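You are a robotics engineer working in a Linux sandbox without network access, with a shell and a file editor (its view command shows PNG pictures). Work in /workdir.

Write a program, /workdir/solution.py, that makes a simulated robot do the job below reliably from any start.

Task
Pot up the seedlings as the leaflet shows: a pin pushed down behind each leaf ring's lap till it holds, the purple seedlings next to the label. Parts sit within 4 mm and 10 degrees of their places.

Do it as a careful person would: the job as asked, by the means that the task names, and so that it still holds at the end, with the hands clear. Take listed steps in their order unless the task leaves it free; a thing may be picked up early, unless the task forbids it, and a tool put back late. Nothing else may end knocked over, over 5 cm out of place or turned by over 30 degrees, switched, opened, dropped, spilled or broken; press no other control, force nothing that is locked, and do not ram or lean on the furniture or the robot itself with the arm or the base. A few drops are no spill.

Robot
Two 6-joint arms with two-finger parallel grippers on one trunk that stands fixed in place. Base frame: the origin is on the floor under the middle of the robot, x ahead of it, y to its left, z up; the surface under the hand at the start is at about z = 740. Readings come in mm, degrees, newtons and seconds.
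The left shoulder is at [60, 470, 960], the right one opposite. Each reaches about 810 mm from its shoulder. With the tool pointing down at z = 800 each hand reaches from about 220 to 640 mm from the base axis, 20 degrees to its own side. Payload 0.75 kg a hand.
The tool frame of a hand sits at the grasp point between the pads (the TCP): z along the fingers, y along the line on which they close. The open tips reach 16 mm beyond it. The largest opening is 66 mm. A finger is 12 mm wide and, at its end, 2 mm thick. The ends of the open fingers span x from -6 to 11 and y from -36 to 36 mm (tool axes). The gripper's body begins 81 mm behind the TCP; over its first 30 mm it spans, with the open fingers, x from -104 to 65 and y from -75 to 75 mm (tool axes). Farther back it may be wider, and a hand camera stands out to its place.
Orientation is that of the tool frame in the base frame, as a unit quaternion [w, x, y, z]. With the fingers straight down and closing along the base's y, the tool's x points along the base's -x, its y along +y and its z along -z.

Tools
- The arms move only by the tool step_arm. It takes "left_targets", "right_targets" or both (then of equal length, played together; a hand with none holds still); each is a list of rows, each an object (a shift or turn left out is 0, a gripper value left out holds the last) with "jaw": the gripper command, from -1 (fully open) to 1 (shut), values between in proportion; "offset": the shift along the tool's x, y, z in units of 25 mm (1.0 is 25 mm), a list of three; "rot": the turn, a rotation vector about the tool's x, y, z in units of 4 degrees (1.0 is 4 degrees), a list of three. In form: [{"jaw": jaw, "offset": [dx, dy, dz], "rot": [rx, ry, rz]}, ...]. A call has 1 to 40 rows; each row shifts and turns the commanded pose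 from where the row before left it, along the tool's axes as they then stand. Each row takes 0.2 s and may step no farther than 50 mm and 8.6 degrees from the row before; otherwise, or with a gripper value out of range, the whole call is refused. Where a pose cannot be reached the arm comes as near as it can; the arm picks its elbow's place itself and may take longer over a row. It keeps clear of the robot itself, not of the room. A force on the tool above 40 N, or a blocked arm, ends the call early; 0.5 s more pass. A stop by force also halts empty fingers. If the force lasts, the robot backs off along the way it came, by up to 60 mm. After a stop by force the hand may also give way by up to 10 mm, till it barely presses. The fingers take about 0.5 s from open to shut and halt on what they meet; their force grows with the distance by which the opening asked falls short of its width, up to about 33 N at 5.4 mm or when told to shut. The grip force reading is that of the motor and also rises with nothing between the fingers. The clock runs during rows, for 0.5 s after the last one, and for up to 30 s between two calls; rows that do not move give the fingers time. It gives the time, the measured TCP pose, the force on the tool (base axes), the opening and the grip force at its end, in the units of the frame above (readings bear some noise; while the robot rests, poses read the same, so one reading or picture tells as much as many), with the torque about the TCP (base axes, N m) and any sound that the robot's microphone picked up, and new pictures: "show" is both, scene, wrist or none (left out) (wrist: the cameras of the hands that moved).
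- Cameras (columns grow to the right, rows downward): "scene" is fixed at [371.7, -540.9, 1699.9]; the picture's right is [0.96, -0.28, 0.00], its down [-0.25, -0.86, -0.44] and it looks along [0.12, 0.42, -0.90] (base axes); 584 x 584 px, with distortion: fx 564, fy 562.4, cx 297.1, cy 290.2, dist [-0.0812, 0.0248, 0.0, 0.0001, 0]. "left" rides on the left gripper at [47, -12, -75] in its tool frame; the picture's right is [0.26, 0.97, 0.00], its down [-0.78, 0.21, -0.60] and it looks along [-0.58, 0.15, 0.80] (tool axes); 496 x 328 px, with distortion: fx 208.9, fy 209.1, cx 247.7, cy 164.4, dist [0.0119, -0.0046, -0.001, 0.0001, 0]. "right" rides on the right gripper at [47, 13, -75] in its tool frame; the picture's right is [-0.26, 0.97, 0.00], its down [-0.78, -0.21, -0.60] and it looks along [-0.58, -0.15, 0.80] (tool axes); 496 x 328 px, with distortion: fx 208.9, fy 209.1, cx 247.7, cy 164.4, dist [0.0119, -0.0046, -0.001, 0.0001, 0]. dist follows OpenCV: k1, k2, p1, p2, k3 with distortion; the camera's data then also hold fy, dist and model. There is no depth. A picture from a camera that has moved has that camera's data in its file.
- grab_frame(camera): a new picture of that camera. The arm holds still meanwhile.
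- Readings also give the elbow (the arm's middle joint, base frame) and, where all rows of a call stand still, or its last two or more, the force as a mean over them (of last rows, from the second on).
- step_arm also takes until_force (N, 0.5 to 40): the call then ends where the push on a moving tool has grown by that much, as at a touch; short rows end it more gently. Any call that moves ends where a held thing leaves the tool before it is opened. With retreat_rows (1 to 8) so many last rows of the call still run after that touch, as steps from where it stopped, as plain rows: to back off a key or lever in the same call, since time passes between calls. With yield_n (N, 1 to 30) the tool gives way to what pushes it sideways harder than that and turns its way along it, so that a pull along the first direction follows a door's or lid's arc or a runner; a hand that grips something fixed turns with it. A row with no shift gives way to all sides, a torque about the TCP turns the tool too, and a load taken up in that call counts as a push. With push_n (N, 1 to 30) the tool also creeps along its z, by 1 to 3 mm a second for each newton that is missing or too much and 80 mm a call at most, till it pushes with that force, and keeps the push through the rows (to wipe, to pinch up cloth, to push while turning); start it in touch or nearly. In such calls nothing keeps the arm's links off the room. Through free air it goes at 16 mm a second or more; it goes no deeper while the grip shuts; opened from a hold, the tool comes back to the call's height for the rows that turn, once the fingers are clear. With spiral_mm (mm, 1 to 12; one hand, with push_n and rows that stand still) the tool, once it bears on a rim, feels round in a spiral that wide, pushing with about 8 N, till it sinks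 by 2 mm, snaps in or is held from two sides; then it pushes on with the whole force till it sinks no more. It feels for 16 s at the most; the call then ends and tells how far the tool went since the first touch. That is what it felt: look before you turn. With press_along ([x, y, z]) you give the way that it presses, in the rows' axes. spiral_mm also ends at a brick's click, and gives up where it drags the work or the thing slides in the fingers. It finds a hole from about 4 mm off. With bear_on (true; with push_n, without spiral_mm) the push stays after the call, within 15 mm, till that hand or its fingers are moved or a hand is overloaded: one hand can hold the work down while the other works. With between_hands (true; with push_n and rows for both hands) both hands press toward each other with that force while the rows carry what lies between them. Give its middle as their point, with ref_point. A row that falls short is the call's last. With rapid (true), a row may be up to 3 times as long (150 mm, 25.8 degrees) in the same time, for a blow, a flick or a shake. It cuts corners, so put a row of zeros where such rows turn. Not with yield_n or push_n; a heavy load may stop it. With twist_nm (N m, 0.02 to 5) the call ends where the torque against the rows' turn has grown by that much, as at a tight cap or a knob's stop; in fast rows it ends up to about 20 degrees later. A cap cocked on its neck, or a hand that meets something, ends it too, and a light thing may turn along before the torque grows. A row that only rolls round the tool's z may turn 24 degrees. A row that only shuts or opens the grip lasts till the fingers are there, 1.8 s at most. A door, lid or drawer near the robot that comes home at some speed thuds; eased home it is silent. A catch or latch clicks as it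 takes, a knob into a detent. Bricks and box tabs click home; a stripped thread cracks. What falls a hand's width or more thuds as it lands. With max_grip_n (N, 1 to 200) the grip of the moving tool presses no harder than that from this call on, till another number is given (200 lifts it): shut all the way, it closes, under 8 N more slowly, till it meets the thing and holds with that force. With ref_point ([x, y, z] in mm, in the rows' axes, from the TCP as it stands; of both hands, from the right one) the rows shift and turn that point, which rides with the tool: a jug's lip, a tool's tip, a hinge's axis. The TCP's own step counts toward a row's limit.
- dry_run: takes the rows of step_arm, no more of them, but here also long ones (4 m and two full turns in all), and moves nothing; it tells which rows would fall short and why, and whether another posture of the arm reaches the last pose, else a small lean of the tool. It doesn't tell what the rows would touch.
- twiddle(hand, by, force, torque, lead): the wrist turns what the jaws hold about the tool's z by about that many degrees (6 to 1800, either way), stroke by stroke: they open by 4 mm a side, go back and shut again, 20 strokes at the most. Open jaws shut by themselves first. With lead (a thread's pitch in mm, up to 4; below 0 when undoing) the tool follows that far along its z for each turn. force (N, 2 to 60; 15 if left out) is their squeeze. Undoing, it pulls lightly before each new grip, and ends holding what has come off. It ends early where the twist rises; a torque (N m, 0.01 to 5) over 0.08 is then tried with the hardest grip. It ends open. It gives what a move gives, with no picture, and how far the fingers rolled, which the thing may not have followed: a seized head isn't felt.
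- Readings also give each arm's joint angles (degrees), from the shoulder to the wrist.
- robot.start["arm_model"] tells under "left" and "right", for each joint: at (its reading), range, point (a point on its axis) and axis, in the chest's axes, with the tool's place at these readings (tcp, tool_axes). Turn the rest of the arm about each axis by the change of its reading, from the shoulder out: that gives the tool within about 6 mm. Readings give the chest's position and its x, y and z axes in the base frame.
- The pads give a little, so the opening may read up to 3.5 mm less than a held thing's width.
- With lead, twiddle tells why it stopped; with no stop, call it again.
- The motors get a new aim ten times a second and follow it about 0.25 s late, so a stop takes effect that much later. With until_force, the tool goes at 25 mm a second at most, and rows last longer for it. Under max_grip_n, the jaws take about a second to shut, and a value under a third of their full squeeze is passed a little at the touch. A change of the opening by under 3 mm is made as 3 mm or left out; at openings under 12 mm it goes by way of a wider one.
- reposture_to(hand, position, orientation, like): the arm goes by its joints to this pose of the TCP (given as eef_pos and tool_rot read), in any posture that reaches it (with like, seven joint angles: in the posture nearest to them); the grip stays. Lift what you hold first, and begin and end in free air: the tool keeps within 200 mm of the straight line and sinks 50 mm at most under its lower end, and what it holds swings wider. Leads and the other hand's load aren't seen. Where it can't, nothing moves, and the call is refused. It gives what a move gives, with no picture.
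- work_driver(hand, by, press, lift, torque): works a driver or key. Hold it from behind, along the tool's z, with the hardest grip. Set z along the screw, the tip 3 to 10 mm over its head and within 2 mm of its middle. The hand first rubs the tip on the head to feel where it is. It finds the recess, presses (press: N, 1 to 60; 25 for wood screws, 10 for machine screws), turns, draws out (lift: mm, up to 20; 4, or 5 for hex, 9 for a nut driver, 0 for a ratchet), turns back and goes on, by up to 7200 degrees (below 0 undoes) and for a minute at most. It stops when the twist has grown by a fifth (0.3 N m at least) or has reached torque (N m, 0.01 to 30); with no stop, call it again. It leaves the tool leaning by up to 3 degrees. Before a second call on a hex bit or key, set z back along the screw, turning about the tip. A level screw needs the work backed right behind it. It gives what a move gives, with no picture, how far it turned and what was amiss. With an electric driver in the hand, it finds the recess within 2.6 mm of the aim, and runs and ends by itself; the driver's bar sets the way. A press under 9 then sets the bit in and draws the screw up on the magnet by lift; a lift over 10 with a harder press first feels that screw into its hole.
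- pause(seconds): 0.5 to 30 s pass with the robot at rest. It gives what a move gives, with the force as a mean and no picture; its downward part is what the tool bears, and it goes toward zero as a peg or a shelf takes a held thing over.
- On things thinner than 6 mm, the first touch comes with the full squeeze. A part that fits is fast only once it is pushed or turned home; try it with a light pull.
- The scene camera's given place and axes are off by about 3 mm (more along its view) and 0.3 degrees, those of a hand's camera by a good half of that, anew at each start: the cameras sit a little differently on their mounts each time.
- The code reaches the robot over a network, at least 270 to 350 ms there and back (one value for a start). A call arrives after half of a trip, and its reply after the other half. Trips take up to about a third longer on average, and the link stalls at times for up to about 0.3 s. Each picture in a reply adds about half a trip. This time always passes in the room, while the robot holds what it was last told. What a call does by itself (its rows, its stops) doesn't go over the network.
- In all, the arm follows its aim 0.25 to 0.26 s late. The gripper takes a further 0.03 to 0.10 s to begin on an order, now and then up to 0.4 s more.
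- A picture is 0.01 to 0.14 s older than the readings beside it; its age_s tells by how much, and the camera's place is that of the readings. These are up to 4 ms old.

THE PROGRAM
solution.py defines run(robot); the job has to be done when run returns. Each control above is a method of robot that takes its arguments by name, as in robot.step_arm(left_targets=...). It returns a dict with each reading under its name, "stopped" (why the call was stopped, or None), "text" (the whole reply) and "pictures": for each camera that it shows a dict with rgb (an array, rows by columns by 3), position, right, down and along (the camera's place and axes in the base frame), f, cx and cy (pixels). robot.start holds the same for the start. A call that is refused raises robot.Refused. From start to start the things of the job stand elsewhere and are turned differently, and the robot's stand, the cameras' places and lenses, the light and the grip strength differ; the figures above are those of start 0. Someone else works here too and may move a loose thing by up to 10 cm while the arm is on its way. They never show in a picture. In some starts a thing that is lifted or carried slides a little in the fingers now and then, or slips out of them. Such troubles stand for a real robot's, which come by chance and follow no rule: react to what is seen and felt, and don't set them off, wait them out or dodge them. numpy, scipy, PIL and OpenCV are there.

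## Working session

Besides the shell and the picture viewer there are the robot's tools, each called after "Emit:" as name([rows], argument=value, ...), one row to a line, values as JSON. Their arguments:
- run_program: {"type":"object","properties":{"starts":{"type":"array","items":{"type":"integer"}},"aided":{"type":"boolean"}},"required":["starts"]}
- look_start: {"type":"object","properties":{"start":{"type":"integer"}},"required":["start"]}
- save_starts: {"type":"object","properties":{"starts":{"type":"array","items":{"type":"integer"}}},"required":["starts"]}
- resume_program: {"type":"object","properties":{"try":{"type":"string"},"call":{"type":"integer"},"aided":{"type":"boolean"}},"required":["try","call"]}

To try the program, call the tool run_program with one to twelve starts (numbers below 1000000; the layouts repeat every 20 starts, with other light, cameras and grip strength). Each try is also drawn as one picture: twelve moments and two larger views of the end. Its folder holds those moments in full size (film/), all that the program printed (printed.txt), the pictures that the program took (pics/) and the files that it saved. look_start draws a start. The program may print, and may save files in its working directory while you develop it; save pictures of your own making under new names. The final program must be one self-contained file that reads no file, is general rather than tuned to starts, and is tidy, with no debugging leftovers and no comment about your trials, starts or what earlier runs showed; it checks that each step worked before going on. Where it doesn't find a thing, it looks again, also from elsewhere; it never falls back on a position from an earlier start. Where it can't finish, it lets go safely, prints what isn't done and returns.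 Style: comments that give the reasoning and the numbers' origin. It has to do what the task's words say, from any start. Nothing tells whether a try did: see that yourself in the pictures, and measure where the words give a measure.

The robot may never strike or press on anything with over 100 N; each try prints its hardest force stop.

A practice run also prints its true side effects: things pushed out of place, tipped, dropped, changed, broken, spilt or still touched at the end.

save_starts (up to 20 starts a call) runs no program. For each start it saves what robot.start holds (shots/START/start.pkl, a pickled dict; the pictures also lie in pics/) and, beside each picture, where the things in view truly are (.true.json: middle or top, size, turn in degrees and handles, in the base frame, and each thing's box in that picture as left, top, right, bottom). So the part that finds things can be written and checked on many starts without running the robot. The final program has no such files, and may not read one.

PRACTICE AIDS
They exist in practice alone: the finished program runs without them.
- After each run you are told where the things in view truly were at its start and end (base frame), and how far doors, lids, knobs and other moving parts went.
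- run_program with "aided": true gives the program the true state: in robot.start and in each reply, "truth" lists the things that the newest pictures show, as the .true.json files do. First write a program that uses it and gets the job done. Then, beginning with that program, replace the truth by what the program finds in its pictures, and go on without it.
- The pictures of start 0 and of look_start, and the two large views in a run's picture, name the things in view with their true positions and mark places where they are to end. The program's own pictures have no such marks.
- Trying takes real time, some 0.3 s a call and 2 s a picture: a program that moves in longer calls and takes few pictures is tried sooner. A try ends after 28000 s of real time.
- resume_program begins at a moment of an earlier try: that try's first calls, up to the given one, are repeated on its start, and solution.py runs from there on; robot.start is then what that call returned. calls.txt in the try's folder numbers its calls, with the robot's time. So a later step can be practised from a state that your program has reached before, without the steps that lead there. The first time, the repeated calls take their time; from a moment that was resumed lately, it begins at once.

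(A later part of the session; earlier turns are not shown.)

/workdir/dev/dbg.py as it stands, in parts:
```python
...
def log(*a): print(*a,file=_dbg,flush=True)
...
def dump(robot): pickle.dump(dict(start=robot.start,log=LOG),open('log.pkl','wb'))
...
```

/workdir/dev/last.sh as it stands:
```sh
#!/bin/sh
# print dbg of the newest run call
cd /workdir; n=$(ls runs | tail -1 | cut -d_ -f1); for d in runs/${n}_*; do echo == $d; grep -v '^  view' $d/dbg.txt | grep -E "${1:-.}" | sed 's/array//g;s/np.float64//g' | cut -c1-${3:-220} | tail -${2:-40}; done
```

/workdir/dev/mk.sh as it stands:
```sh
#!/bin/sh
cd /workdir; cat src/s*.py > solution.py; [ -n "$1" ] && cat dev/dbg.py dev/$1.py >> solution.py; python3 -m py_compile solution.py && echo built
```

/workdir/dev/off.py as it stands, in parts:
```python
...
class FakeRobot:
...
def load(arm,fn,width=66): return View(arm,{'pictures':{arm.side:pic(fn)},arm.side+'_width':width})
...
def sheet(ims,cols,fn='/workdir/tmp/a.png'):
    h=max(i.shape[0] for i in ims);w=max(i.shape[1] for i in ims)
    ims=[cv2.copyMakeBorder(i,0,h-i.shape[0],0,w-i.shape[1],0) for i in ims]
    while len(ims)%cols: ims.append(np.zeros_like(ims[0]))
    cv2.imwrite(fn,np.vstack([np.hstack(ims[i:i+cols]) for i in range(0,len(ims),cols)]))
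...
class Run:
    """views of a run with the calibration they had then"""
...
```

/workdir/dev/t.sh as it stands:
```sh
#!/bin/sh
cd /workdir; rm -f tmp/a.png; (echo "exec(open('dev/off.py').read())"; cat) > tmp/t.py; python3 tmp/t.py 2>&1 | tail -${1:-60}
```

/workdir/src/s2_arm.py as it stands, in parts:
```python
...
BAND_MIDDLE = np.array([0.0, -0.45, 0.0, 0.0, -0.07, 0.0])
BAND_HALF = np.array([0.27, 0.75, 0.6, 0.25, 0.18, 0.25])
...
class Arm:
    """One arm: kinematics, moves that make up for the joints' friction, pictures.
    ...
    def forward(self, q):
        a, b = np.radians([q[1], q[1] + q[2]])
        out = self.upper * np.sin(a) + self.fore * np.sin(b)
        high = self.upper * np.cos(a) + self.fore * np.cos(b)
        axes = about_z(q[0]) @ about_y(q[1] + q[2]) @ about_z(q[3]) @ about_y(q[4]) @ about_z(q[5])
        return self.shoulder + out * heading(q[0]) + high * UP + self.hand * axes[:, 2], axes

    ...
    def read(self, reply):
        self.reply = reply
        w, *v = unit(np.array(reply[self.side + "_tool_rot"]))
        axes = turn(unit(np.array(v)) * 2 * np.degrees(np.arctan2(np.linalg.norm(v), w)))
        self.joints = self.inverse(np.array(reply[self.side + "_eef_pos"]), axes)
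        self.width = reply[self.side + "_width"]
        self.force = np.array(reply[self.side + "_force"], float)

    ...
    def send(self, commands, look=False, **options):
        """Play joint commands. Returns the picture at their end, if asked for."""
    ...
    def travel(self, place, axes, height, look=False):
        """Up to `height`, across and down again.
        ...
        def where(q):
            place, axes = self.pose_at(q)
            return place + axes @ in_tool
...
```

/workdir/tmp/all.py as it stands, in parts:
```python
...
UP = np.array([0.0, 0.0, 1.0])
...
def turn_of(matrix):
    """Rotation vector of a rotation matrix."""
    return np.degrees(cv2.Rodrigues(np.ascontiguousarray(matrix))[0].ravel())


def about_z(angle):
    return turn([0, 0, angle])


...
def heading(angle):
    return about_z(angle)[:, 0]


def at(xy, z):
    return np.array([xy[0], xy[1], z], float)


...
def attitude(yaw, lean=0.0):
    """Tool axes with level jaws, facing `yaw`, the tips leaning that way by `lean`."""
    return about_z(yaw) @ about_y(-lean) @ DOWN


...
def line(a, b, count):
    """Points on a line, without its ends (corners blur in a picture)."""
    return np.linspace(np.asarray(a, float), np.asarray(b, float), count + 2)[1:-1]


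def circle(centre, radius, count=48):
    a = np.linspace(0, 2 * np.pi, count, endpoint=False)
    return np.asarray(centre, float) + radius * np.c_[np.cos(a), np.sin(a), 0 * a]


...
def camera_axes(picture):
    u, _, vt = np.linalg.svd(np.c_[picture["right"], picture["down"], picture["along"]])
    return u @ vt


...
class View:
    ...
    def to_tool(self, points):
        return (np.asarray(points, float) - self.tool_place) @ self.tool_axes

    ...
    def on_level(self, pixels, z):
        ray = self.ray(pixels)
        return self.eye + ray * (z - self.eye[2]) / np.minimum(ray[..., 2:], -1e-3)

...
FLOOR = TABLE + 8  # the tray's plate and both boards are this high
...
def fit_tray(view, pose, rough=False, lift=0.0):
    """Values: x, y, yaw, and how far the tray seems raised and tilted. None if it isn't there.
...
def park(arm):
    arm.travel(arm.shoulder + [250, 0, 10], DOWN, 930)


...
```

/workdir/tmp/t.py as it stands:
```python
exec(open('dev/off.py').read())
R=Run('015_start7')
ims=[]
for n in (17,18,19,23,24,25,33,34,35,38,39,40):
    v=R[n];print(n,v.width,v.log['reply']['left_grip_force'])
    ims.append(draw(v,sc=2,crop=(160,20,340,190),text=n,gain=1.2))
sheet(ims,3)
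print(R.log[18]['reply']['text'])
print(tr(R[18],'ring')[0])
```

Emit:
run_program(starts=[0,7], aided=true)

```text
start 0: the program ran to its end; ended at 381 s after 139 calls; force stops 0; side effects: none; picture: runs/016_start0/film.png
truly, at the start (base frame, mm): black potting tray middle [503.0, -23.0, 757.0], turned -97.0 degrees; rolled leaf ring middle [373.0, 390.0, 765.0], turned -78.0 degrees; green plug seedling middle [385.0, -238.0, 789.0], turned -86.0 degrees; rolled leaf ring middle [369.0, 315.0, 765.0], turned -133.0 degrees; green plug seedling middle [505.0, -309.0, 789.0], turned -86.0 degrees; rolled leaf ring middle [457.0, 384.0, 765.0], turned -33.0 degrees; green plug seedling middle [397.0, -397.0, 789.0], turned -86.0 degrees; rolled leaf ring middle [452.0, 308.0, 765.0], turned -88.0 degrees; purple plug seedling middle [499.0, -229.0, 789.0], turned -86.0 degrees; rolled leaf ring middle [539.0, 382.0, 765.0], turned -113.0 degrees; purple plug seedling middle [391.0, -317.0, 789.0], turned -86.0 degrees; rolled leaf ring middle [535.0, 302.0, 765.0], turned -58.0 degrees; purple plug seedling middle [516.0, -404.0, 789.0], turned 121.0 degrees; yellow row label middle [594.0, -282.0, 789.0], turned -86.0 degrees; parts board middle [475.0, -311.0, 754.0], turned -86.0 degrees; seed cloth middle [677.0, -500.0, 764.0], its own corners [[578.0, -481.0, 754.0], [652.0, -509.0, 741.0], [769.0, -518.0, 741.0], [669.0, -460.0, 778.0]], 14% lying open
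truly, at the end (base frame, mm): black potting tray middle [426.0, 76.0, 757.0], turned -178.0 degrees; rolled leaf ring middle [425.0, 123.0, 771.0], turned -179.0 degrees; green plug seedling middle [385.0, -238.0, 789.0], turned -86.0 degrees; rolled leaf ring middle [494.0, 126.0, 771.0], turned -177.0 degrees; green plug seedling middle [505.0, -309.0, 789.0], turned -86.0 degrees; rolled leaf ring middle [354.0, 122.0, 774.0], turned -178.0 degrees; green plug seedling middle [397.0, -397.0, 789.0], turned -86.0 degrees; rolled leaf ring middle [428.0, 53.0, 771.0], turned 179.0 degrees; purple plug seedling middle [499.0, -229.0, 789.0], turned -86.0 degrees; rolled leaf ring middle [357.0, 51.0, 771.0], turned -179.0 degrees; purple plug seedling middle [391.0, -317.0, 789.0], turned -86.0 degrees; rolled leaf ring middle [498.0, 56.0, 771.0], turned -177.0 degrees; purple plug seedling middle [516.0, -404.0, 789.0], turned 121.0 degrees; yellow row label middle [594.0, -282.0, 789.0], turned -86.0 degrees; palm rib pin middle [411.0, 233.0, 768.0], turned 177.0 degrees; palm rib pin middle [455.0, 230.0, 768.0], turned 177.0 degrees

start 7: the program ran to its end; ended at 275 s after 105 calls; force stops 0; side effects: none; picture: runs/016_start7/film.png
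truly, at the start (base frame, mm): black potting tray middle [519.0, 131.0, 757.0], turned -92.0 degrees; rolled leaf ring middle [365.0, 513.0, 765.0], turned -73.0 degrees; green plug seedling middle [395.0, -65.0, 789.0], turned -90.0 degrees; rolled leaf ring middle [368.0, 438.0, 765.0], turned -128.0 degrees; green plug seedling middle [510.0, -145.0, 789.0], turned -90.0 degrees; rolled leaf ring middle [449.0, 515.0, 765.0], turned -28.0 degrees; green plug seedling middle [395.0, -225.0, 789.0], turned -90.0 degrees; rolled leaf ring middle [450.0, 439.0, 765.0], turned -83.0 degrees; purple plug seedling middle [524.0, -83.0, 789.0], turned -62.0 degrees; rolled leaf ring middle [530.0, 521.0, 765.0], turned -108.0 degrees; purple plug seedling middle [395.0, -145.0, 789.0], turned -90.0 degrees; rolled leaf ring middle [534.0, 441.0, 765.0], turned -53.0 degrees; purple plug seedling middle [510.0, -225.0, 789.0], turned -90.0 degrees; yellow row label middle [601.0, -125.0, 789.0], turned -90.0 degrees; parts board middle [480.0, -145.0, 754.0], turned -90.0 degrees; parts board middle [487.0, 448.0, 786.0], turned -88.0 degrees
truly, at the end (base frame, mm): black potting tray middle [451.0, 119.0, 757.0], turned -178.0 degrees; rolled leaf ring middle [522.0, 98.0, 771.0], turned -179.0 degrees; green plug seedling middle [395.0, -65.0, 789.0], turned -90.0 degrees; rolled leaf ring middle [380.0, 165.0, 771.0], turned -177.0 degrees; green plug seedling middle [510.0, -145.0, 789.0], turned -90.0 degrees; rolled leaf ring middle [449.0, 515.0, 765.0], turned -28.0 degrees; green plug seedling middle [395.0, -225.0, 789.0], turned -90.0 degrees; rolled leaf ring middle [451.0, 96.0, 771.0], turned 180.0 degrees; purple plug seedling middle [524.0, -83.0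, 789.0], turned -62.0 degrees; rolled leaf ring middle [473.0, 458.0, 765.0], turned -103.0 degrees; purple plug seedling middle [395.0, -145.0, 789.0], turned -90.0 degrees; rolled leaf ring middle [382.0, 95.0, 771.0], turned -179.0 degrees; purple plug seedling middle [510.0, -225.0, 789.0], turned -90.0 degrees; yellow row label middle [601.0, -125.0, 789.0], turned -90.0 degrees; parts board middle [487.0, 448.0, 786.0], turned -88.0 degrees; parts board middle [480.0, -145.0, 754.0], turned -90.0 degrees
```

```bash
cd /workdir; dev/last.sh 'seat_ring|trim|jaws ..3|TROUBLE|STOP|SOUND' 60 130
```

```text
== runs/016_start0
 trim [-2.57  2.34 -2.01] -> [-0.15  0.82 -0.09] 4.4s
 STOP left stopped in row 5 (left hand): the held thing left the tool; the commanded pose is now the  [541.99 378.02 783.78] 34.3 
jaws ((34.8, 4, 6), 34.3, ([544.3 , 382.17, 787.63]), 1.4, ([11.6, -2.1, -4.4]))
 trim [-8.33 -5.02  0.45] -> [-3.67 -1.54 -0.49] 6.5s
 trim [-3.67 -1.54 -4.99] -> [-0.57  0.02 -0.9 ] 1.7s
seat_ring ((([ 70.8,  25.1, 788.5]), -1.3, 0.4), 149.3)
 trim [-0.85 -0.58 -1.16] -> [-0.85 -0.58 -1.16] 0.0s
 STOP left stopped in row 5 (left hand): the held thing left the tool; the commanded pose is now the  [453.65 307.83 783.31] 35.2 
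jaws ((34.8, 4, 6), 35.0, ([453.65, 306.9 , 783.4 ]), 0.9, ([ 1. , -0.3,  1.6]))
 trim [-0.65 -0.47  0.36] -> [-0.08 -0.57 -0.12] 4.4s
 trim [-0.08 -0.57 -4.62] -> [ 0.47 -0.53 -0.02] 1.4s
seat_ring ((([  0.3,  25.8, 788.8]), -2.9, 0.5), 182.7)
 trim [-0.7   0.42 -2.19] -> [-0.79  0.41 -0.19] 1.4s
 STOP left stopped in row 5 (left hand): the held thing left the tool; the commanded pose is now the  [535.11 301.64 781.7 ] 35.0 
jaws ((34.8, 4, 6), 35.0, ([536.21, 301.35, 781.48]), 1.2, ([ 3.6, -0.1,  2.1]))
 trim [-0.95 -1.62  2.05] -> [-0.97  2.49 -3.59] 5.9s
 trim [-0.97  2.49 -8.09] -> [ 0.91 -0.76  1.72] 6.6s
seat_ring ((([-69.7,  24.4, 788.1]), 1.6, 0.4), 233.7)
 trim [ 0.29 -0.75  1.17] -> [ 0.29 -0.75  1.17] 0.0s
 STOP left stopped in row 5 (left hand): the held thing left the tool; the commanded pose is now the  [456.63 386.25 782.81] 35.0 
jaws ((34.8, 4, 6), 35.0, ([456.63, 386.25, 782.81]), 0.8, ([ 0.2, -0.2,  2.9]))
 trim [-0.74 -0.26 -0.14] -> [-0.   -0.05 -0.17] 4.6s
 STOP left stopped in row 1 (left hand): the held thing left the tool; the commanded pose is now the  [355.42 115.21 790.42] 35.0 
 trim [-0.   -0.05 -4.67] -> [ 0.7   2.93 -1.4 ] 7.5s
seat_ring ((([ 71.8, -50.1, 792.9]), 3.3, 3.6), 278.6)
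 trim [0.95 1.95 0.59] -> [0.47 0.77 0.93] 1.5s
 STOP left stopped in row 5 (left hand): the held thing left the tool; the commanded pose is now the  [375.28 388.74 783.43] 35.0 
jaws ((34.8, 4, 6), 34.8, ([373.68, 390.57, 783.48]), 1.0, ([-1.5,  0.4,  2.5]))
 trim [-0.87 -1.17 -0.42] -> [-0.41 -2.83  1.43] 5.9s
 trim [-0.41 -2.83 -3.07] -> [ 0.24 -0.12 -0.54] 2.9s
seat_ring ((([  0.1, -45.2, 789.2]), -0.8, 0.7), 316.9)
 trim [-0.18  0.53 -0.79] -> [-0.18  0.53 -0.79] 0.0s
 STOP left stopped in row 5 (left hand): the held thing left the tool; the commanded pose is now the  [371.04 309.51 784.5 ] 35.2 
jaws ((34.8, 4, 6), 35.0, ([370.23, 309.09, 784.61]), 1.3, ([-1.4,  0.5,  2.2]))
 trim [-1.36  1.94 -1.75] -> [ 0.24 -0.87  2.4 ] 5.8s
 trim [ 0.24 -0.87 -2.1 ] -> [-0.93 -0.04 -0.57] 5.9s
seat_ring ((([-69.5, -45.4, 789. ]), 1.0, 0.5), 353.6)
== runs/016_start7
 trim [-1.27  3.27 -0.89] -> [ 1.   -0.29  0.71] 5.7s
 STOP left stopped in row 6 (left hand): the held thing left the tool; the commanded pose is now the  [539.37 443.09 783.12] 34.8 
jaws ((34.8, 4, 6), 34.8, ([539.06, 446.27, 785.9 ]), 0.9, ([ 5.6, -0.3, -3.9]))
 trim [-4.61 -3.25 -0.64] -> [ 0.56 -2.34 -0.1 ] 5.8s
 trim [ 0.56 -2.34 -4.6 ] -> [ 0.67 -1.99  1.39] 5.7s
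seat_ring ((([ 70.9,  23.5, 787.9]), -0.4, 0.4), 147.4)
 trim [ 0.33 -0.37  0.42] -> [ 0.33 -0.37  0.42] 0.0s
 STOP left stopped in row 5 (left hand): the held thing left the tool; the commanded pose is now the  [456.45 440.56 780.58] 35.4 
jaws ((34.8, 4, 6), 35.1, ([455.16, 440.3 , 779.99]), 1.7, ([-6. ,  0.4,  2.9]))
 trim [-1.55 -0.45  1.67] -> [ 0.9  -1.88  2.02] 5.7s
 STOP left stopped in row 3 (left hand): the held thing left the tool; the commanded pose is now the  [453.8   91.15 788.38] 34.8 
 trim [ 0.9  -1.88 -2.48] -> [1.28 1.79 0.94] 6.8s
seat_ring ((([  1.6,  25.4, 787.7]), -1.8, 0.6), 187.6)
 trim [0.26 3.93 0.32] -> [0.66 1.69 0.61] 5.7s
jaws ((34.8, 4, 6), 35.1, ([371.96, 514.08, 781.84]), 1.0, ([-2.9, -1. ,  2.6]))
 STOP left stopped in row 3 (left hand): the held thing left the tool; the commanded pose is now the  [523.22  96.15 792.02] 35.1 
 trim [-1.31 -3.56  2.48] -> [ 0.   -0.45  1.07] 4.4s
 trim [ 0.   -0.45 -3.43] -> [ 0.66 -0.21  0.75] 2.0s
seat_ring ((([-70.4,  25.8, 787.1]), -0.2, 1.5), 229.1)
 trim [-1.29  2.75  0.56] -> [-0.24 -0.82 -0.55] 4.3s
 STOP left stopped in row 5 (left hand): the held thing left the tool; the commanded pose is now the  [374.35 435.31 783.06] 34.8 
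jaws ((34.8, 4, 6), 35.1, ([373.08, 438.66, 783.27]), 1.2, ([-0.4, -0.3,  3.2]))
 trim [-2.1  -5.21 -1.18] -> [ 0.2  -1.26  0.9 ] 6.4s
 trim [ 0.2  -1.26 -3.6 ] -> [ 0.21 -0.4   0.1 ] 4.3s
seat_ring ((([ 70.5, -46.2, 786.8]), 1.3, 1.2), 269.7)
seat_ring TROUBLE the ring is no longer where it was
TROUBLE the ring is no longer where it was
```

```bash
cd /workdir; sed -n 28,42p runs/016_start0/calls.txt | cut -c1-400; ls dev runs/016_start0; cat dev/e5.py | head -60
```

```text
28 115.5 s step_arm
29 117.4 s step_arm
30 118.8 s step_arm
31 120.3 s step_arm
32 121.8 s step_arm
33 125.7 s step_arm
34 127.0 s step_arm
35 132.6 s step_arm
36 134.8 s step_arm
37 136.9 s step_arm
38 138.8 s step_arm
39 140.3 s step_arm
40 141.9 s step_arm
41 143.4 s step_arm
42 145.1 s step_arm
dev:
dbg.py
e1.py
e2.py
e3.py
e4.py
e5.py
e6.py
e7.py
e8.py
kin.py
last.sh
lib0.py
mk.sh
mont.py
off.py
t.sh
vis0.py

runs/016_start0:
calls.txt
dbg.txt
film
film.png
log.pkl
pics
printed.txt
solution.py
def run(robot):
    L=Arm(robot,'left');R=Arm(robot,'right')
    R.move(np.array([330,-400,980.]),DOWN);say(R)
    tray=things(robot.start,'tray')[0];print(tray)
    pose=(*tray['centre'][:2],tray['yaw'])
    c=placed([-70,-45,0],pose)
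    A=attitude(-30,10)
    v=L.bring(TIP,at(c,830),A,look=True);say(L,'above');print(at(c,830)-L.point(TIP))
    v=L.bring(TIP,at(c,770),A,look=True);say(L,'near');print(at(c,770)-L.point(TIP))
    v=L.bring(TIP,at(c,755),A,look=True);say(L,'at');print(at(c,755)-L.point(TIP))
    L.jaws(0,20,rows=8,look=True);say(L,'shut')
    p=L.place.copy()
    for k in range(1,5):
        try:
            L.move(p+np.array([-25.,15,0])*k,about_z(-10*k)@A,step=8,look=True,free=False);say(L,'drag')
            print(things(L.reply,'tray'))
        except Trouble as e: print(e,L.reply['text']);break
    L.jaws(OPEN);say(L)
    L.move(L.place+[0,0,150],look=True);say(L)
```

```bash
cd /workdir; cat > dev/e9.py <<'E'
def run(robot):
    a=Arm(robot,'left');r=Arm(robot,'right');park(r)
    rec=[]
    def cmd(c,n=1,rest=0,tag=''):
        c0=a.command.copy()
        a.send([c0+(c-c0)*(i+1)/n for i in range(n)]+[c]*rest);rec.append((tag,a.command.copy(),a.joints.copy(),a.reply['time']))
    a.travel(np.array([440,110,860.]),attitude(-10,0),900)
    rec.append(('start',a.command.copy(),a.joints.copy(),0))
    step=np.array([.04,.08,.08,.04,.04,.06])
    for sgn,n in ((1,34),(-1,40),(1,30)):
        for i in range(n): cmd(a.command+sgn*step,tag='ramp')
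    rng=np.random.default_rng(0)
    base=a.joints.copy();way=np.ones(6)
    for i in range(90):
        size=rng.choice([.1,.2,.4,.8,1.6],6)*rng.choice([-1,1],6)
        size=np.where(np.abs(a.joints+size-base)>2.5,-size,size)
        n=int(rng.choice([1,2,5]))
        cmd(a.joints+size+BAND_MIDDLE+np.sign(size)*BAND_HALF,n,1,tag='rand%d'%n)
        if i%10==0: cmd(a.command,1,4,tag='rest')
    pickle.dump(rec,open('rec.pkl','wb'))
E
dev/mk.sh e9
```

```text
built
```

Emit:
run_program(starts=[0,7])

```text
start 0: the program ran to its end; ended at 282 s after 205 calls; force stops 0; side effects: none; picture: runs/017_start0/film.png
truly, at the start (base frame, mm): black potting tray middle [503.0, -23.0, 757.0], turned -97.0 degrees; rolled leaf ring middle [373.0, 390.0, 765.0], turned -78.0 degrees; green plug seedling middle [385.0, -238.0, 789.0], turned -86.0 degrees; rolled leaf ring middle [369.0, 315.0, 765.0], turned -133.0 degrees; green plug seedling middle [505.0, -309.0, 789.0], turned -86.0 degrees; rolled leaf ring middle [457.0, 384.0, 765.0], turned -33.0 degrees; green plug seedling middle [397.0, -397.0, 789.0], turned -86.0 degrees; rolled leaf ring middle [452.0, 308.0, 765.0], turned -88.0 degrees; purple plug seedling middle [499.0, -229.0, 789.0], turned -86.0 degrees; rolled leaf ring middle [539.0, 382.0, 765.0], turned -113.0 degrees; purple plug seedling middle [391.0, -317.0, 789.0], turned -86.0 degrees; rolled leaf ring middle [535.0, 302.0, 765.0], turned -58.0 degrees; purple plug seedling middle [516.0, -404.0, 789.0], turned 121.0 degrees; yellow row label middle [594.0, -282.0, 789.0], turned -86.0 degrees; parts board middle [475.0, -311.0, 754.0], turned -86.0 degrees; seed cloth middle [677.0, -500.0, 764.0], its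 own corners [[578.0, -481.0, 754.0], [652.0, -509.0, 741.0], [769.0, -518.0, 741.0], [669.0, -460.0, 778.0]], 14% lying open
truly, at the end (base frame, mm): black potting tray middle [503.0, -23.0, 757.0], turned -97.0 degrees; rolled leaf ring middle [373.0, 390.0, 765.0], turned -78.0 degrees; green plug seedling middle [385.0, -238.0, 789.0], turned -86.0 degrees; rolled leaf ring middle [369.0, 315.0, 765.0], turned -133.0 degrees; green plug seedling middle [505.0, -309.0, 789.0], turned -86.0 degrees; rolled leaf ring middle [457.0, 384.0, 765.0], turned -33.0 degrees; green plug seedling middle [397.0, -397.0, 789.0], turned -86.0 degrees; rolled leaf ring middle [452.0, 308.0, 765.0], turned -88.0 degrees; purple plug seedling middle [499.0, -229.0, 789.0], turned -86.0 degrees; purple plug seedling middle [391.0, -317.0, 789.0], turned -86.0 degrees; rolled leaf ring middle [535.0, 302.0, 765.0], turned -58.0 degrees; purple plug seedling middle [516.0, -404.0, 789.0], turned 121.0 degrees; yellow row label middle [594.0, -282.0, 789.0], turned -86.0 degrees; parts board middle [489.0, 314.0, 786.0], turned -93.0 degrees; parts board middle [475.0, -311.0, 754.0], turned -86.0 degrees; leaflet middle [823.0, -42.0, 873.0], turned -81.0 degrees

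start 7: the program ran to its end; ended at 276 s after 205 calls; force stops 0; side effects: none; picture: runs/017_start7/film.png
truly, at the start (base frame, mm): black potting tray middle [519.0, 131.0, 757.0], turned -92.0 degrees; rolled leaf ring middle [365.0, 513.0, 765.0], turned -73.0 degrees; green plug seedling middle [395.0, -65.0, 789.0], turned -90.0 degrees; rolled leaf ring middle [368.0, 438.0, 765.0], turned -128.0 degrees; green plug seedling middle [510.0, -145.0, 789.0], turned -90.0 degrees; rolled leaf ring middle [449.0, 515.0, 765.0], turned -28.0 degrees; green plug seedling middle [395.0, -225.0, 789.0], turned -90.0 degrees; rolled leaf ring middle [450.0, 439.0, 765.0], turned -83.0 degrees; purple plug seedling middle [524.0, -83.0, 789.0], turned -62.0 degrees; rolled leaf ring middle [530.0, 521.0, 765.0], turned -108.0 degrees; purple plug seedling middle [395.0, -145.0, 789.0], turned -90.0 degrees; rolled leaf ring middle [534.0, 441.0, 765.0], turned -53.0 degrees; purple plug seedling middle [510.0, -225.0, 789.0], turned -90.0 degrees; yellow row label middle [601.0, -125.0, 789.0], turned -90.0 degrees; parts board middle [480.0, -145.0, 754.0], turned -90.0 degrees; parts board middle [487.0, 448.0, 786.0], turned -88.0 degrees
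truly, at the end (base frame, mm): black potting tray middle [519.0, 131.0, 757.0], turned -92.0 degrees; rolled leaf ring middle [365.0, 513.0, 765.0], turned -73.0 degrees; green plug seedling middle [395.0, -65.0, 789.0], turned -90.0 degrees; rolled leaf ring middle [368.0, 438.0, 765.0], turned -128.0 degrees; green plug seedling middle [510.0, -145.0, 789.0], turned -90.0 degrees; rolled leaf ring middle [449.0, 515.0, 765.0], turned -28.0 degrees; green plug seedling middle [395.0, -225.0, 789.0], turned -90.0 degrees; rolled leaf ring middle [450.0, 439.0, 765.0], turned -83.0 degrees; purple plug seedling middle [524.0, -83.0, 789.0], turned -62.0 degrees; purple plug seedling middle [395.0, -145.0, 789.0], turned -90.0 degrees; rolled leaf ring middle [534.0, 441.0, 765.0], turned -53.0 degrees; purple plug seedling middle [510.0, -225.0, 789.0], turned -90.0 degrees; yellow row label middle [601.0, -125.0, 789.0], turned -90.0 degrees; parts board middle [480.0, -145.0, 754.0], turned -90.0 degrees; parts board middle [487.0, 448.0, 786.0], turned -88.0 degrees; leaflet middle [836.0, 183.0, 873.0], turned -95.0 degrees
```

```bash
cd /workdir; python3 -c "import matplotlib; print(matplotlib.__version__)"; cat > dev/plot.py <<'E'
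import cv2,numpy as np
def plot(series,w=420,h=300,title='',xl=None,yl=None):
    """series: list of (x,y,colour,line?)"""
    im=np.full((h,w,3),255,np.uint8)
    X=np.concatenate([s[0] for s in series]);Y=np.concatenate([s[1] for s in series])
    xl=xl or (X.min(),X.max());yl=yl or (Y.min(),Y.max())
    f=lambda x,y:(int(40+(x-xl[0])/(xl[1]-xl[0]+1e-9)*(w-50)),int(h-20-(y-yl[0])/(yl[1]-yl[0]+1e-9)*(h-40)))
    for t in np.linspace(*yl,5): cv2.line(im,f(xl[0],t),f(xl[1],t),(220,220,220));cv2.putText(im,'%.2f'%t,(0,f(0,t)[1]+4),0,.35,(0,0,0))
    for t in np.linspace(*xl,5): cv2.line(im,f(t,yl[0]),f(t,yl[1]),(220,220,220));cv2.putText(im,'%.2f'%t,(f(t,0)[0]-15,h-5),0,.35,(0,0,0))
    for x,y,c,l in series:
        P=[f(a,b) for a,b in zip(x,y)]
        for p in P: cv2.circle(im,p,2,c,-1)
        if l: cv2.polylines(im,[np.array(P)],False,c)
    cv2.putText(im,title,(45,14),0,.45,(0,0,0));return im
E
dev/t.sh <<'E'
exec(open('dev/plot.py').read())
ims=[]
for run in sorted(glob.glob('runs/017*')):
    rec=pickle.load(open(run+'/rec.pkl','rb'))
    T=np.array([r[0] for r in rec]);C=np.array([r[1] for r in rec]);Q=np.array([r[2] for r in rec])
    m=T=='ramp'
    for j in (0,1,2,3,4):
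        ims.append(plot([(C[m,j]-Q[0,j],Q[m,j]-Q[0,j],(200,0,0),1)],w=300,h=260,title=f'j{j} q vs cmd'))
    dq=np.r_[np.zeros((1,6)),np.diff(Q,axis=0)]
    for j in (0,1,2,3,4):
        ims.append(plot([(dq[T==t,j],(C-Q)[T==t,j],c,0) for t,c in (('rand1',(255,0,0)),('rand2',(0,160,0)),('rand5',(0,0,255)),('rest',(0,0,0)))],w=300,h=260,title=f'j{j} lag vs moved'))
sheet(ims,5)
E
```

```text
Traceback (most recent call last):
  File "<string>", line 1, in <module>
    import matplotlib; print(matplotlib.__version__)
    ^^^^^^^^^^^^^^^^^
ModuleNotFoundError: No module named 'matplotlib'
```

View /workdir/tmp/a.png

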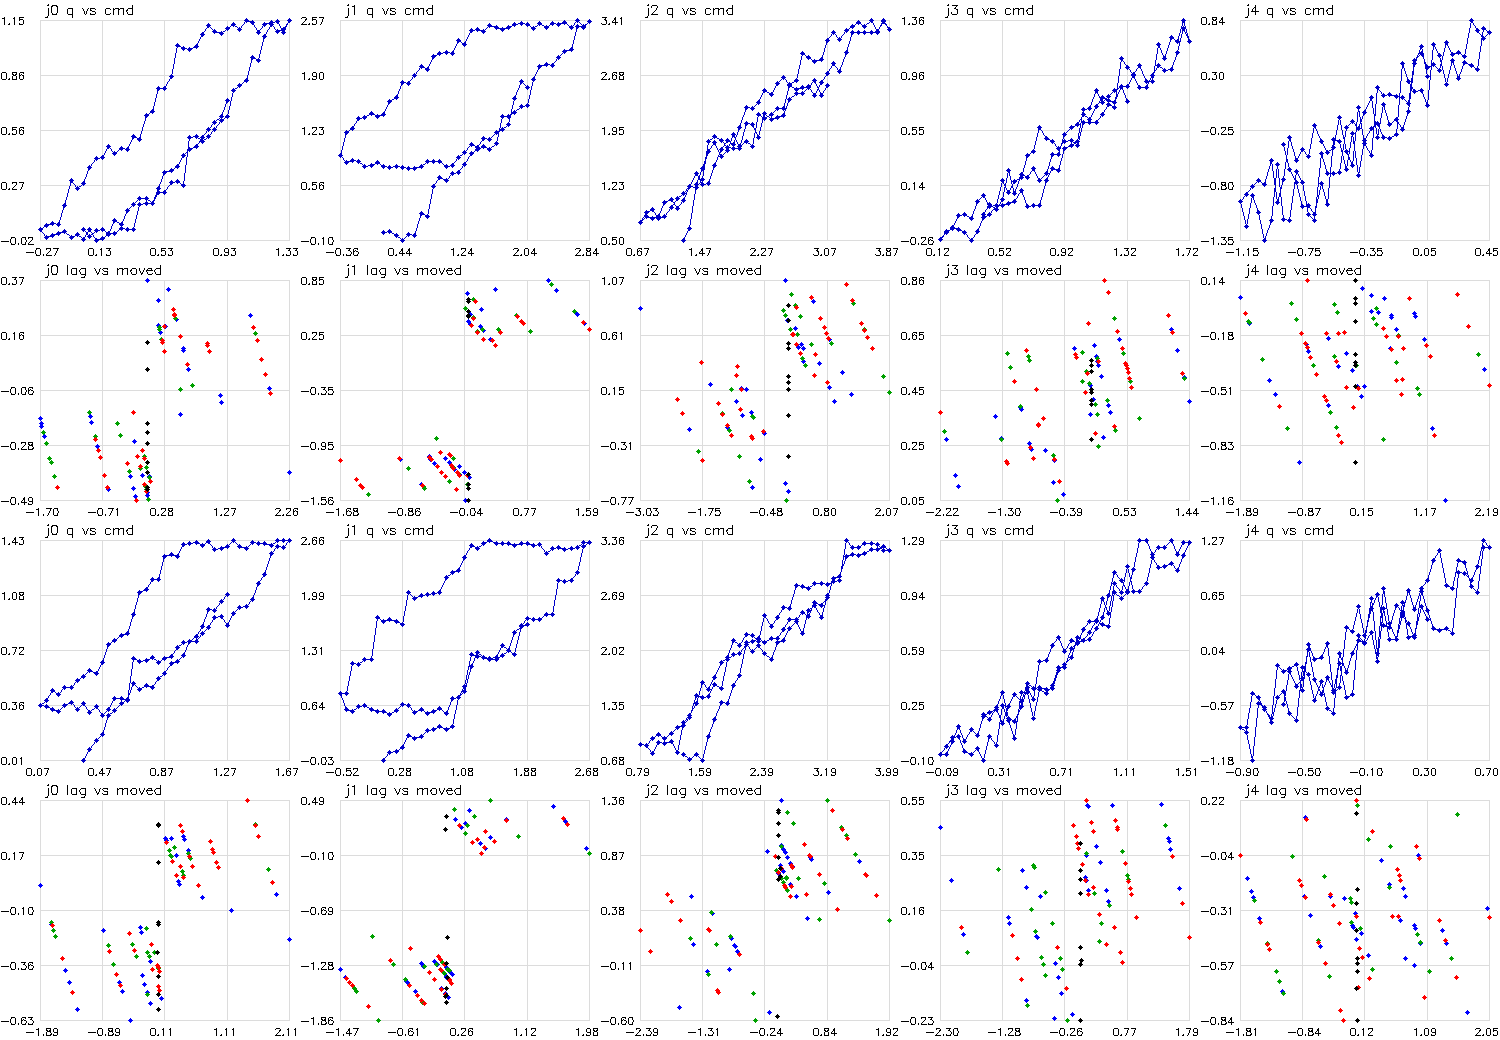

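```bash
cd /workdir; dev/t.sh <<'E'
R=Run('016_start0')
print(R.start['arm_model']['left'])
arm=Arm(R.robot,'left')
D=[];E=[];P=[];C=[];CP=[]
for l in R.log:
    r=l['reply'];arm.read(r)
    ja=np.array(r['left_joint angles'])[[0,1,3,4,5,6]]*[-1,1,1,-1,1,-1]
    D.append(ja-arm.joints)
    q=ja
    el=arm.shoulder+arm.upper*(np.sin(np.radians(q[1]))*heading(q[0])+np.cos(np.radians(q[1]))*UP)
    E.append(np.array(r['left_elbow'])-el)
    p,a=arm.forward(ja)
    P.append(np.array(r['left_eef_pos'])-p)
    pic=r['pictures']['left']
    C.append(turn_of((a@arm.mount_axes).T@camera_axes(pic)));CP.append(a.T@(np.array(pic['position'])-p))
for n,X in (('ja-ik',D),('elbow',E),('pos',P),('cam rot',C),('cam pos',CP)): print(n,np.mean(X,0).round(3),np.std(X,0).round(3))
print(r['left_joint angles'],arm.joints,r['left_tool_rot'],r['left_eef_pos'],{k:v for k,v in pic.items() if k!='rgb'})
print(np.array(D)[:6])
E
```

```text
{'at': [62.68, 31.88, 0.0, 43.85, 0.04, 105.7, 62.33], 'range': [[-175.0, 175.0], [-104.0, 70.0], [0.0, 0.0], [2.0, 178.0], [-175.0, 175.0], [-105.0, 126.0], [-175.0, 175.0]], 'point': [[60.0, 470.0, -48.1], [60.0, 470.0, 0.0], [60.0, 470.0, 0.0], [155.9, 284.3, 223.3], [244.9, 112.1, 272.6], [289.3, 26.0, 297.2], [288.1, 28.3, 192.5]], 'axis': [[0.0, 0.0, -1.0], [0.8885, 0.4589, 0.0], [0.0, 0.0, 0.0], [0.8885, 0.4589, 0.0], [-0.4448, 0.8611, -0.2464], [0.8886, 0.4588, -0.0006], [0.012, -0.022, 0.9997]], 'slides': [False, False, False, False, False, False, False], 'tcp': [287.0, 30.3, 97.5], 'tool_axes': [[-0.9999, 0.0054, 0.0114], [0.0057, 0.9997, 0.0219], [-0.0113, 0.022, -0.9997]]}
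ja-ik [ -0.01 -11.21  11.19   0.     0.06   0.03] [0.04 0.06 0.1  0.07 0.09 0.08]
elbow [ 34.85 -23.34 -35.85] [13.62  8.97 16.24]
pos [ 34.99 -23.51 -35.76] [13.55  9.08 16.27]
cam rot [-0.02 -0.01 -0.06] [0.05 0.05 0.04]
cam pos [ 14.45 -15.72 -36.08] [22.13 18.93 14.92]
[19.8, 28.9, 0.0, 87.8, 3.6, 59.0, -45.7] [-19.79  40.12  76.67  -3.55  58.87  45.6 ] [0.043, 0.527, 0.849, -0.018] [508.3, 297.4, 859.9] {'position': array([473.2, 338.6, 930.2]), 'right': array([ 0.75,  0.66, -0.01]), 'down': array([ 0.5 , -0.56,  0.67]), 'along': array([ 0.43, -0.51, -0.74]), 'f': 208.9, 'cx': 247.7, 'cy': 164.4, 'fy': 209.1, 'dist': array([ 0.01, -0.  , -0.  ,  0.  ,  0.  ]), 'model': 'radial', 'age_s': 0.036}
[[  0.05 -11.2   11.25   0.04   0.08   0.01]
 [ -0.04 -11.18  11.22   0.01  -0.03   0.  ]
 [ -0.02 -11.26  11.28   0.05  -0.1   -0.1 ]
 [ -0.01 -11.29  11.45   0.01  -0.06  -0.01]
 [ -0.03 -11.05  10.98  -0.07   0.12   0.13]
 [  0.04 -11.19  11.08  -0.06   0.1    0.2 ]]
```

```bash
cd /workdir; dev/t.sh <<'E'
exec(open('dev/plot.py').read())
arm=Arm(FakeRobot(0),'left')
ims=[]
rec=pickle.load(open('runs/017_start0/rec.pkl','rb'))
T=np.array([r[0] for r in rec]);C=np.array([r[1] for r in rec]);Q=np.array([r[2] for r in rec])
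m=np.nonzero(T=='ramp')[0]
P=np.array([arm.forward(q)[0] for q in Q]);A=np.array([turn_of(arm.forward(q)[1]@arm.forward(Q[0])[1].T) for q in Q])
PC=np.array([arm.forward(q)[0] for q in C]);AC=np.array([turn_of(arm.forward(q)[1]@arm.forward(Q[0])[1].T) for q in C])
B=about_z(Q[0,0])
for k in range(3): ims.append(plot([(m,((P-P[0])@B)[m,k],(200,0,0),1),(m,((PC-P[0])@B)[m,k],(0,0,200),1)],w=500,h=330,title='pos%d'%k))
for k in range(3): ims.append(plot([(m,(A@B)[m,k],(200,0,0),1),(m,(AC@B)[m,k],(0,0,200),1)],w=500,h=330,title='rot%d'%k))
sheet(ims,3)
R=Run('016_start0');E=[];Pp=[]
for l in R.log:
    r=l['reply'];arm.read(r)
    ja=np.array(r['left_joint angles'])[[0,1,3,4,5,6]]*[-1,1,1,-1,1,-1]+[0,11.2,-11.2,0,0,0]
    def el(q): return arm.shoulder+arm.upper*(np.sin(np.radians(q[1]))*heading(q[0])+np.cos(np.radians(q[1]))*UP)
    B=about_z(ja[0])
    E.append(np.r_[(np.array(r['left_elbow'])-el(ja))@B,(np.array(r['left_elbow'])-el(arm.joints))@B,np.linalg.norm(r['left_elbow']-arm.shoulder)-arm.upper]);Pp.append((r['left_eef_pos']-arm.forward(ja)[0])@B)
print(np.mean(E,0),np.std(E,0),np.mean(Pp,0),np.std(Pp,0))
E
```

```text
[-0.08  0.08 -0.24 -0.12  0.05 -0.2  -0.22] [0.39 0.37 0.3  0.37 0.33 0.43 0.31] [ 0.13  0.05 -0.15] [0.19 0.33 0.29]
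```

View /workdir/tmp/a.png

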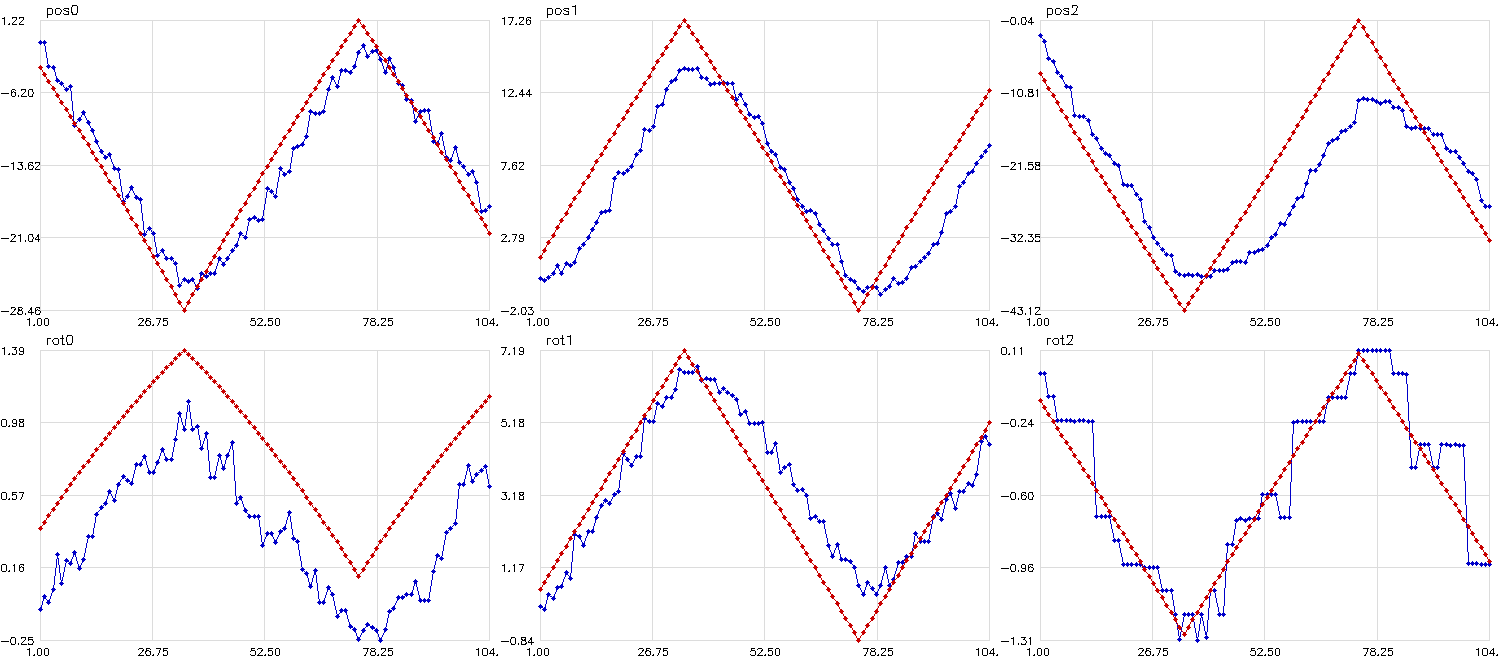

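```bash
cd /workdir; cat > dev/e9.py <<'E'
def run(robot):
    a=Arm(robot,'left');r=Arm(robot,'right');park(r)
    rec=[]
    def cmd(c,n=1,rest=0,tag='',look=True):
        c0=a.command.copy()
        v=a.send([c0+(c-c0)*(i+1)/n for i in range(n)]+[c]*rest,look);rec.append((tag,a.command.copy(),a.joints.copy(),a.reply['time'],v.n if v else None))
    a.travel(np.array([440,40,830.]),attitude(-10,0),900)
    cmd(a.command,tag='start')
    E=np.eye(6)
    for j,step,ns in ((4,.08,(12,16)),(3,.08,(10,14)),(1,.15,(16,0))):
        for sgn,n in zip((1,-1),ns):
            for i in range(n): cmd(a.command+sgn*step*E[j],tag='r%d'%j)
    pickle.dump(rec,open('rec.pkl','wb'));dump(robot)
E
dev/mk.sh e9
```

```text
built
```

Emit:
run_program(starts=[0], aided=true)

```text
start 0: the program ran to its end; ended at 95 s after 71 calls; force stops 0; side effects: none; picture: runs/018_start0/film.png
truly, at the start (base frame, mm): black potting tray middle [503.0, -23.0, 757.0], turned -97.0 degrees; rolled leaf ring middle [373.0, 390.0, 765.0], turned -78.0 degrees; green plug seedling middle [385.0, -238.0, 789.0], turned -86.0 degrees; rolled leaf ring middle [369.0, 315.0, 765.0], turned -133.0 degrees; green plug seedling middle [505.0, -309.0, 789.0], turned -86.0 degrees; rolled leaf ring middle [457.0, 384.0, 765.0], turned -33.0 degrees; green plug seedling middle [397.0, -397.0, 789.0], turned -86.0 degrees; rolled leaf ring middle [452.0, 308.0, 765.0], turned -88.0 degrees; purple plug seedling middle [499.0, -229.0, 789.0], turned -86.0 degrees; rolled leaf ring middle [539.0, 382.0, 765.0], turned -113.0 degrees; purple plug seedling middle [391.0, -317.0, 789.0], turned -86.0 degrees; rolled leaf ring middle [535.0, 302.0, 765.0], turned -58.0 degrees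; purple plug seedling middle [516.0, -404.0, 789.0], turned 121.0 degrees; yellow row label middle [594.0, -282.0, 789.0], turned -86.0 degrees; parts board middle [475.0, -311.0, 754.0], turned -86.0 degrees; seed cloth middle [677.0, -500.0, 764.0], its own corners [[578.0, -481.0, 754.0], [652.0, -509.0, 741.0], [769.0, -518.0, 741.0], [669.0, -460.0, 778.0]], 14% lying open
truly, at the end (base frame, mm): black potting tray middle [503.0, -23.0, 757.0], turned -97.0 degrees; green plug seedling middle [385.0, -238.0, 789.0], turned -86.0 degrees; green plug seedling middle [505.0, -309.0, 789.0], turned -86.0 degrees; rolled leaf ring middle [457.0, 384.0, 765.0], turned -33.0 degrees; green plug seedling middle [397.0, -397.0, 789.0], turned -86.0 degrees; purple plug seedling middle [499.0, -229.0, 789.0], turned -86.0 degrees; rolled leaf ring middle [539.0, 382.0, 765.0], turned -113.0 degrees; purple plug seedling middle [391.0, -317.0, 789.0], turned -86.0 degrees; rolled leaf ring middle [535.0, 302.0, 765.0], turned -58.0 degrees; purple plug seedling middle [516.0, -404.0, 789.0], turned 121.0 degrees; yellow row label middle [594.0, -282.0, 789.0], turned -86.0 degrees; palm rib pin middle [499.0, 228.0, 768.0], turned 177.0 degrees; palm rib pin middle [543.0, 225.0, 768.0], turned 177.0 degrees; palm rib pin middle [587.0, 223.0, 768.0], turned 177.0 degrees; parts board middle [489.0, 314.0, 786.0], turned -93.0 degrees; parts board middle [475.0, -311.0, 754.0], turned -86.0 degrees
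```

```bash
cd /workdir; dev/t.sh <<'E'
exec(open('dev/plot.py').read())
R=Run('018');rec=pickle.load(open(glob.glob('runs/018*/rec.pkl')[0],'rb'))
T=np.array([r[0] for r in rec]);C=np.array([r[1] for r in rec]);Q=np.array([r[2] for r in rec])
V=[R[r[4]] for r in rec]
F=[fit_tray(V[0],(503,-23,-97),True)];print(F[0].values)
for v in V[1:]: F.append(fit_tray(v,F[0].values[:3],True))
# where the tray's centre appears minus first: constant if the readings are true
X=np.array([f.values for f in F])
def app(v,f):
    p=v.to_tool(at(f.values,FLOOR+f.values[3]));return p
ims=[];n=np.arange(len(Q))
for j in range(5): ims.append(plot([(n,Q[:,j]-Q[0,j],(200,0,0),1),(n,C[:,j]-C[0,j],(0,0,200),1)],w=500,h=300,title='j%d'%j))
# image flow of the tray between neighbours, predicted vs seen
d=[]
for a,b in zip(V,V[1:]):
    g=lambda v:np.clip(v.light,0,255).astype(np.uint8)
    pts=cv2.goodFeaturesToTrack(g(a),80,.03,8,mask=cv2.erode((a.free>.5).astype(np.uint8),np.ones((25,25)))*(np.arange(328)[:,None]<170).astype(np.uint8))
    nx,st,_=cv2.calcOpticalFlowPyrLK(g(a),g(b),pts,None,winSize=(21,21),maxLevel=2)
    W=a.on_level(pts[:,0],750);W2=b.on_level(nx[:,0],750);d.append(np.median((W2-W)@about_z(Q[0,0]),0))
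d=np.cumsum(np.r_[[[0,0,0]],d],0)
ims.append(plot([(n,d[:,0],(200,0,0),1),(n,d[:,1],(0,150,0),1)],w=500,h=300,title='apparent drift of ground: radial blue, lateral green'))
sheet(ims,3)
E
```

```text
[501.92 -27.02 -97.79   8.51  -1.25  -1.48]
```

View /workdir/tmp/a.png

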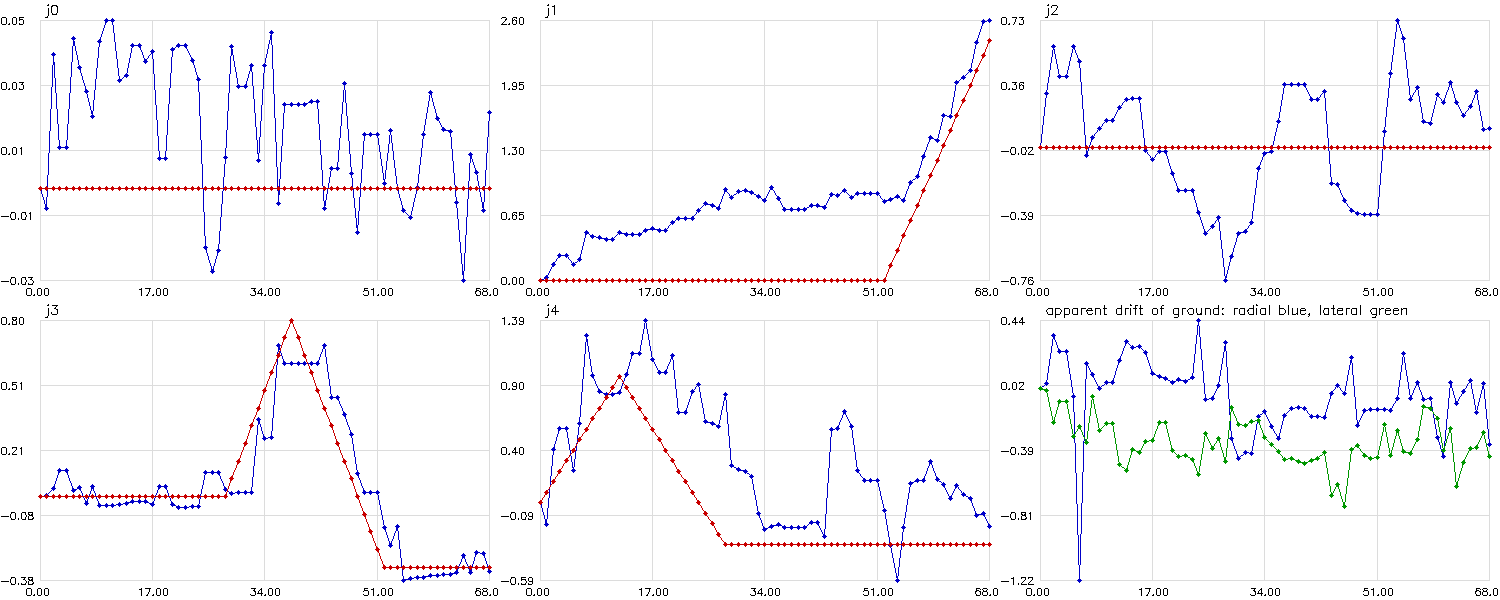

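```bash
cd /workdir; dev/t.sh <<'E'
exec(open('dev/plot.py').read())
R=Run('018');rec=pickle.load(open(glob.glob('runs/018*/rec.pkl')[0],'rb'))
arm=Arm(R.robot,'left')
T=np.array([r[0] for r in rec]);C=np.array([r[1] for r in rec]);Q=np.array([r[2] for r in rec])
m=np.arange(len(Q));ims=[]
P=np.array([arm.forward(q)[0] for q in Q]);A=np.array([turn_of(arm.forward(q)[1]@arm.forward(Q[0])[1].T) for q in Q])
PC=np.array([arm.forward(q)[0] for q in C]);AC=np.array([turn_of(arm.forward(q)[1]@arm.forward(Q[0])[1].T) for q in C])
B=about_z(Q[0,0])
for k in range(3): ims.append(plot([(m,((P-P[0])@B)[m,k],(200,0,0),1),(m,((PC-P[0])@B)[m,k],(0,0,200),1)],w=500,h=300,title='pos%d'%k))
for k in range(2): ims.append(plot([(m,(A@B)[m,k],(200,0,0),1),(m,(AC@B)[m,k],(0,0,200),1)],w=500,h=300,title='rot%d'%k))
F=np.array([R.log[r[4]]['reply']['left_force'] for r in rec])@B
ims.append(plot([(m,F[:,0],(200,0,0),1),(m,F[:,2],(0,0,200),1),(m,F[:,1],(0,150,0),1)],w=500,h=300,title='force r blue,z red'))
sheet(ims,3);print(Q[0],C[0]-Q[0])
print(R.log[7]['reply']['text'][:900])
E
```

```text
[-48.27  65.66  35.06  -0.42  78.89 -38.43] [0.01 0.44 0.45 0.4  0.16 0.15]
time: 17.6
left_eef_pos: [438.2, 44.1, 826.1]
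left_tool_rot: [-0.011, 0.086, 0.996, 0.005]
left_force: [-9.0, 10.3, 1.5]
left_torque: [0.11, -0.01, -0.03]
left_width: 66.0
left_grip_force: 0.0
left_joint angles: [48.2, 54.9, 0.0, 46.2, 0.4, 80.2, 38.2]
left_elbow: [246.0, 260.8, 1083.9]
right_eef_pos: [309.2, -470.0, 973.5]
right_tool_rot: [0.007, -0.001, 1.0, 0.001]
right_force: [6.7, 1.3, 1.4]
right_torque: [-0.08, 0.12, -0.11]
right_width: 66.0
right_grip_force: 0.0
right_joint angles: [-0.1, -18.7, 0.0, 126.1, 0.1, 71.8, -0.3]
right_elbow: [20.1, -470.0, 1263.1]
left joints allow a turn about the tool's z of: [210.0, -130.0]
chest position: [0.1, -0.1, 960.1]
chest axes: [[1.0, 0.0, 0.0], [0.0, 1.0, 0.0], [0.0, 0.0, 1.0]]
```

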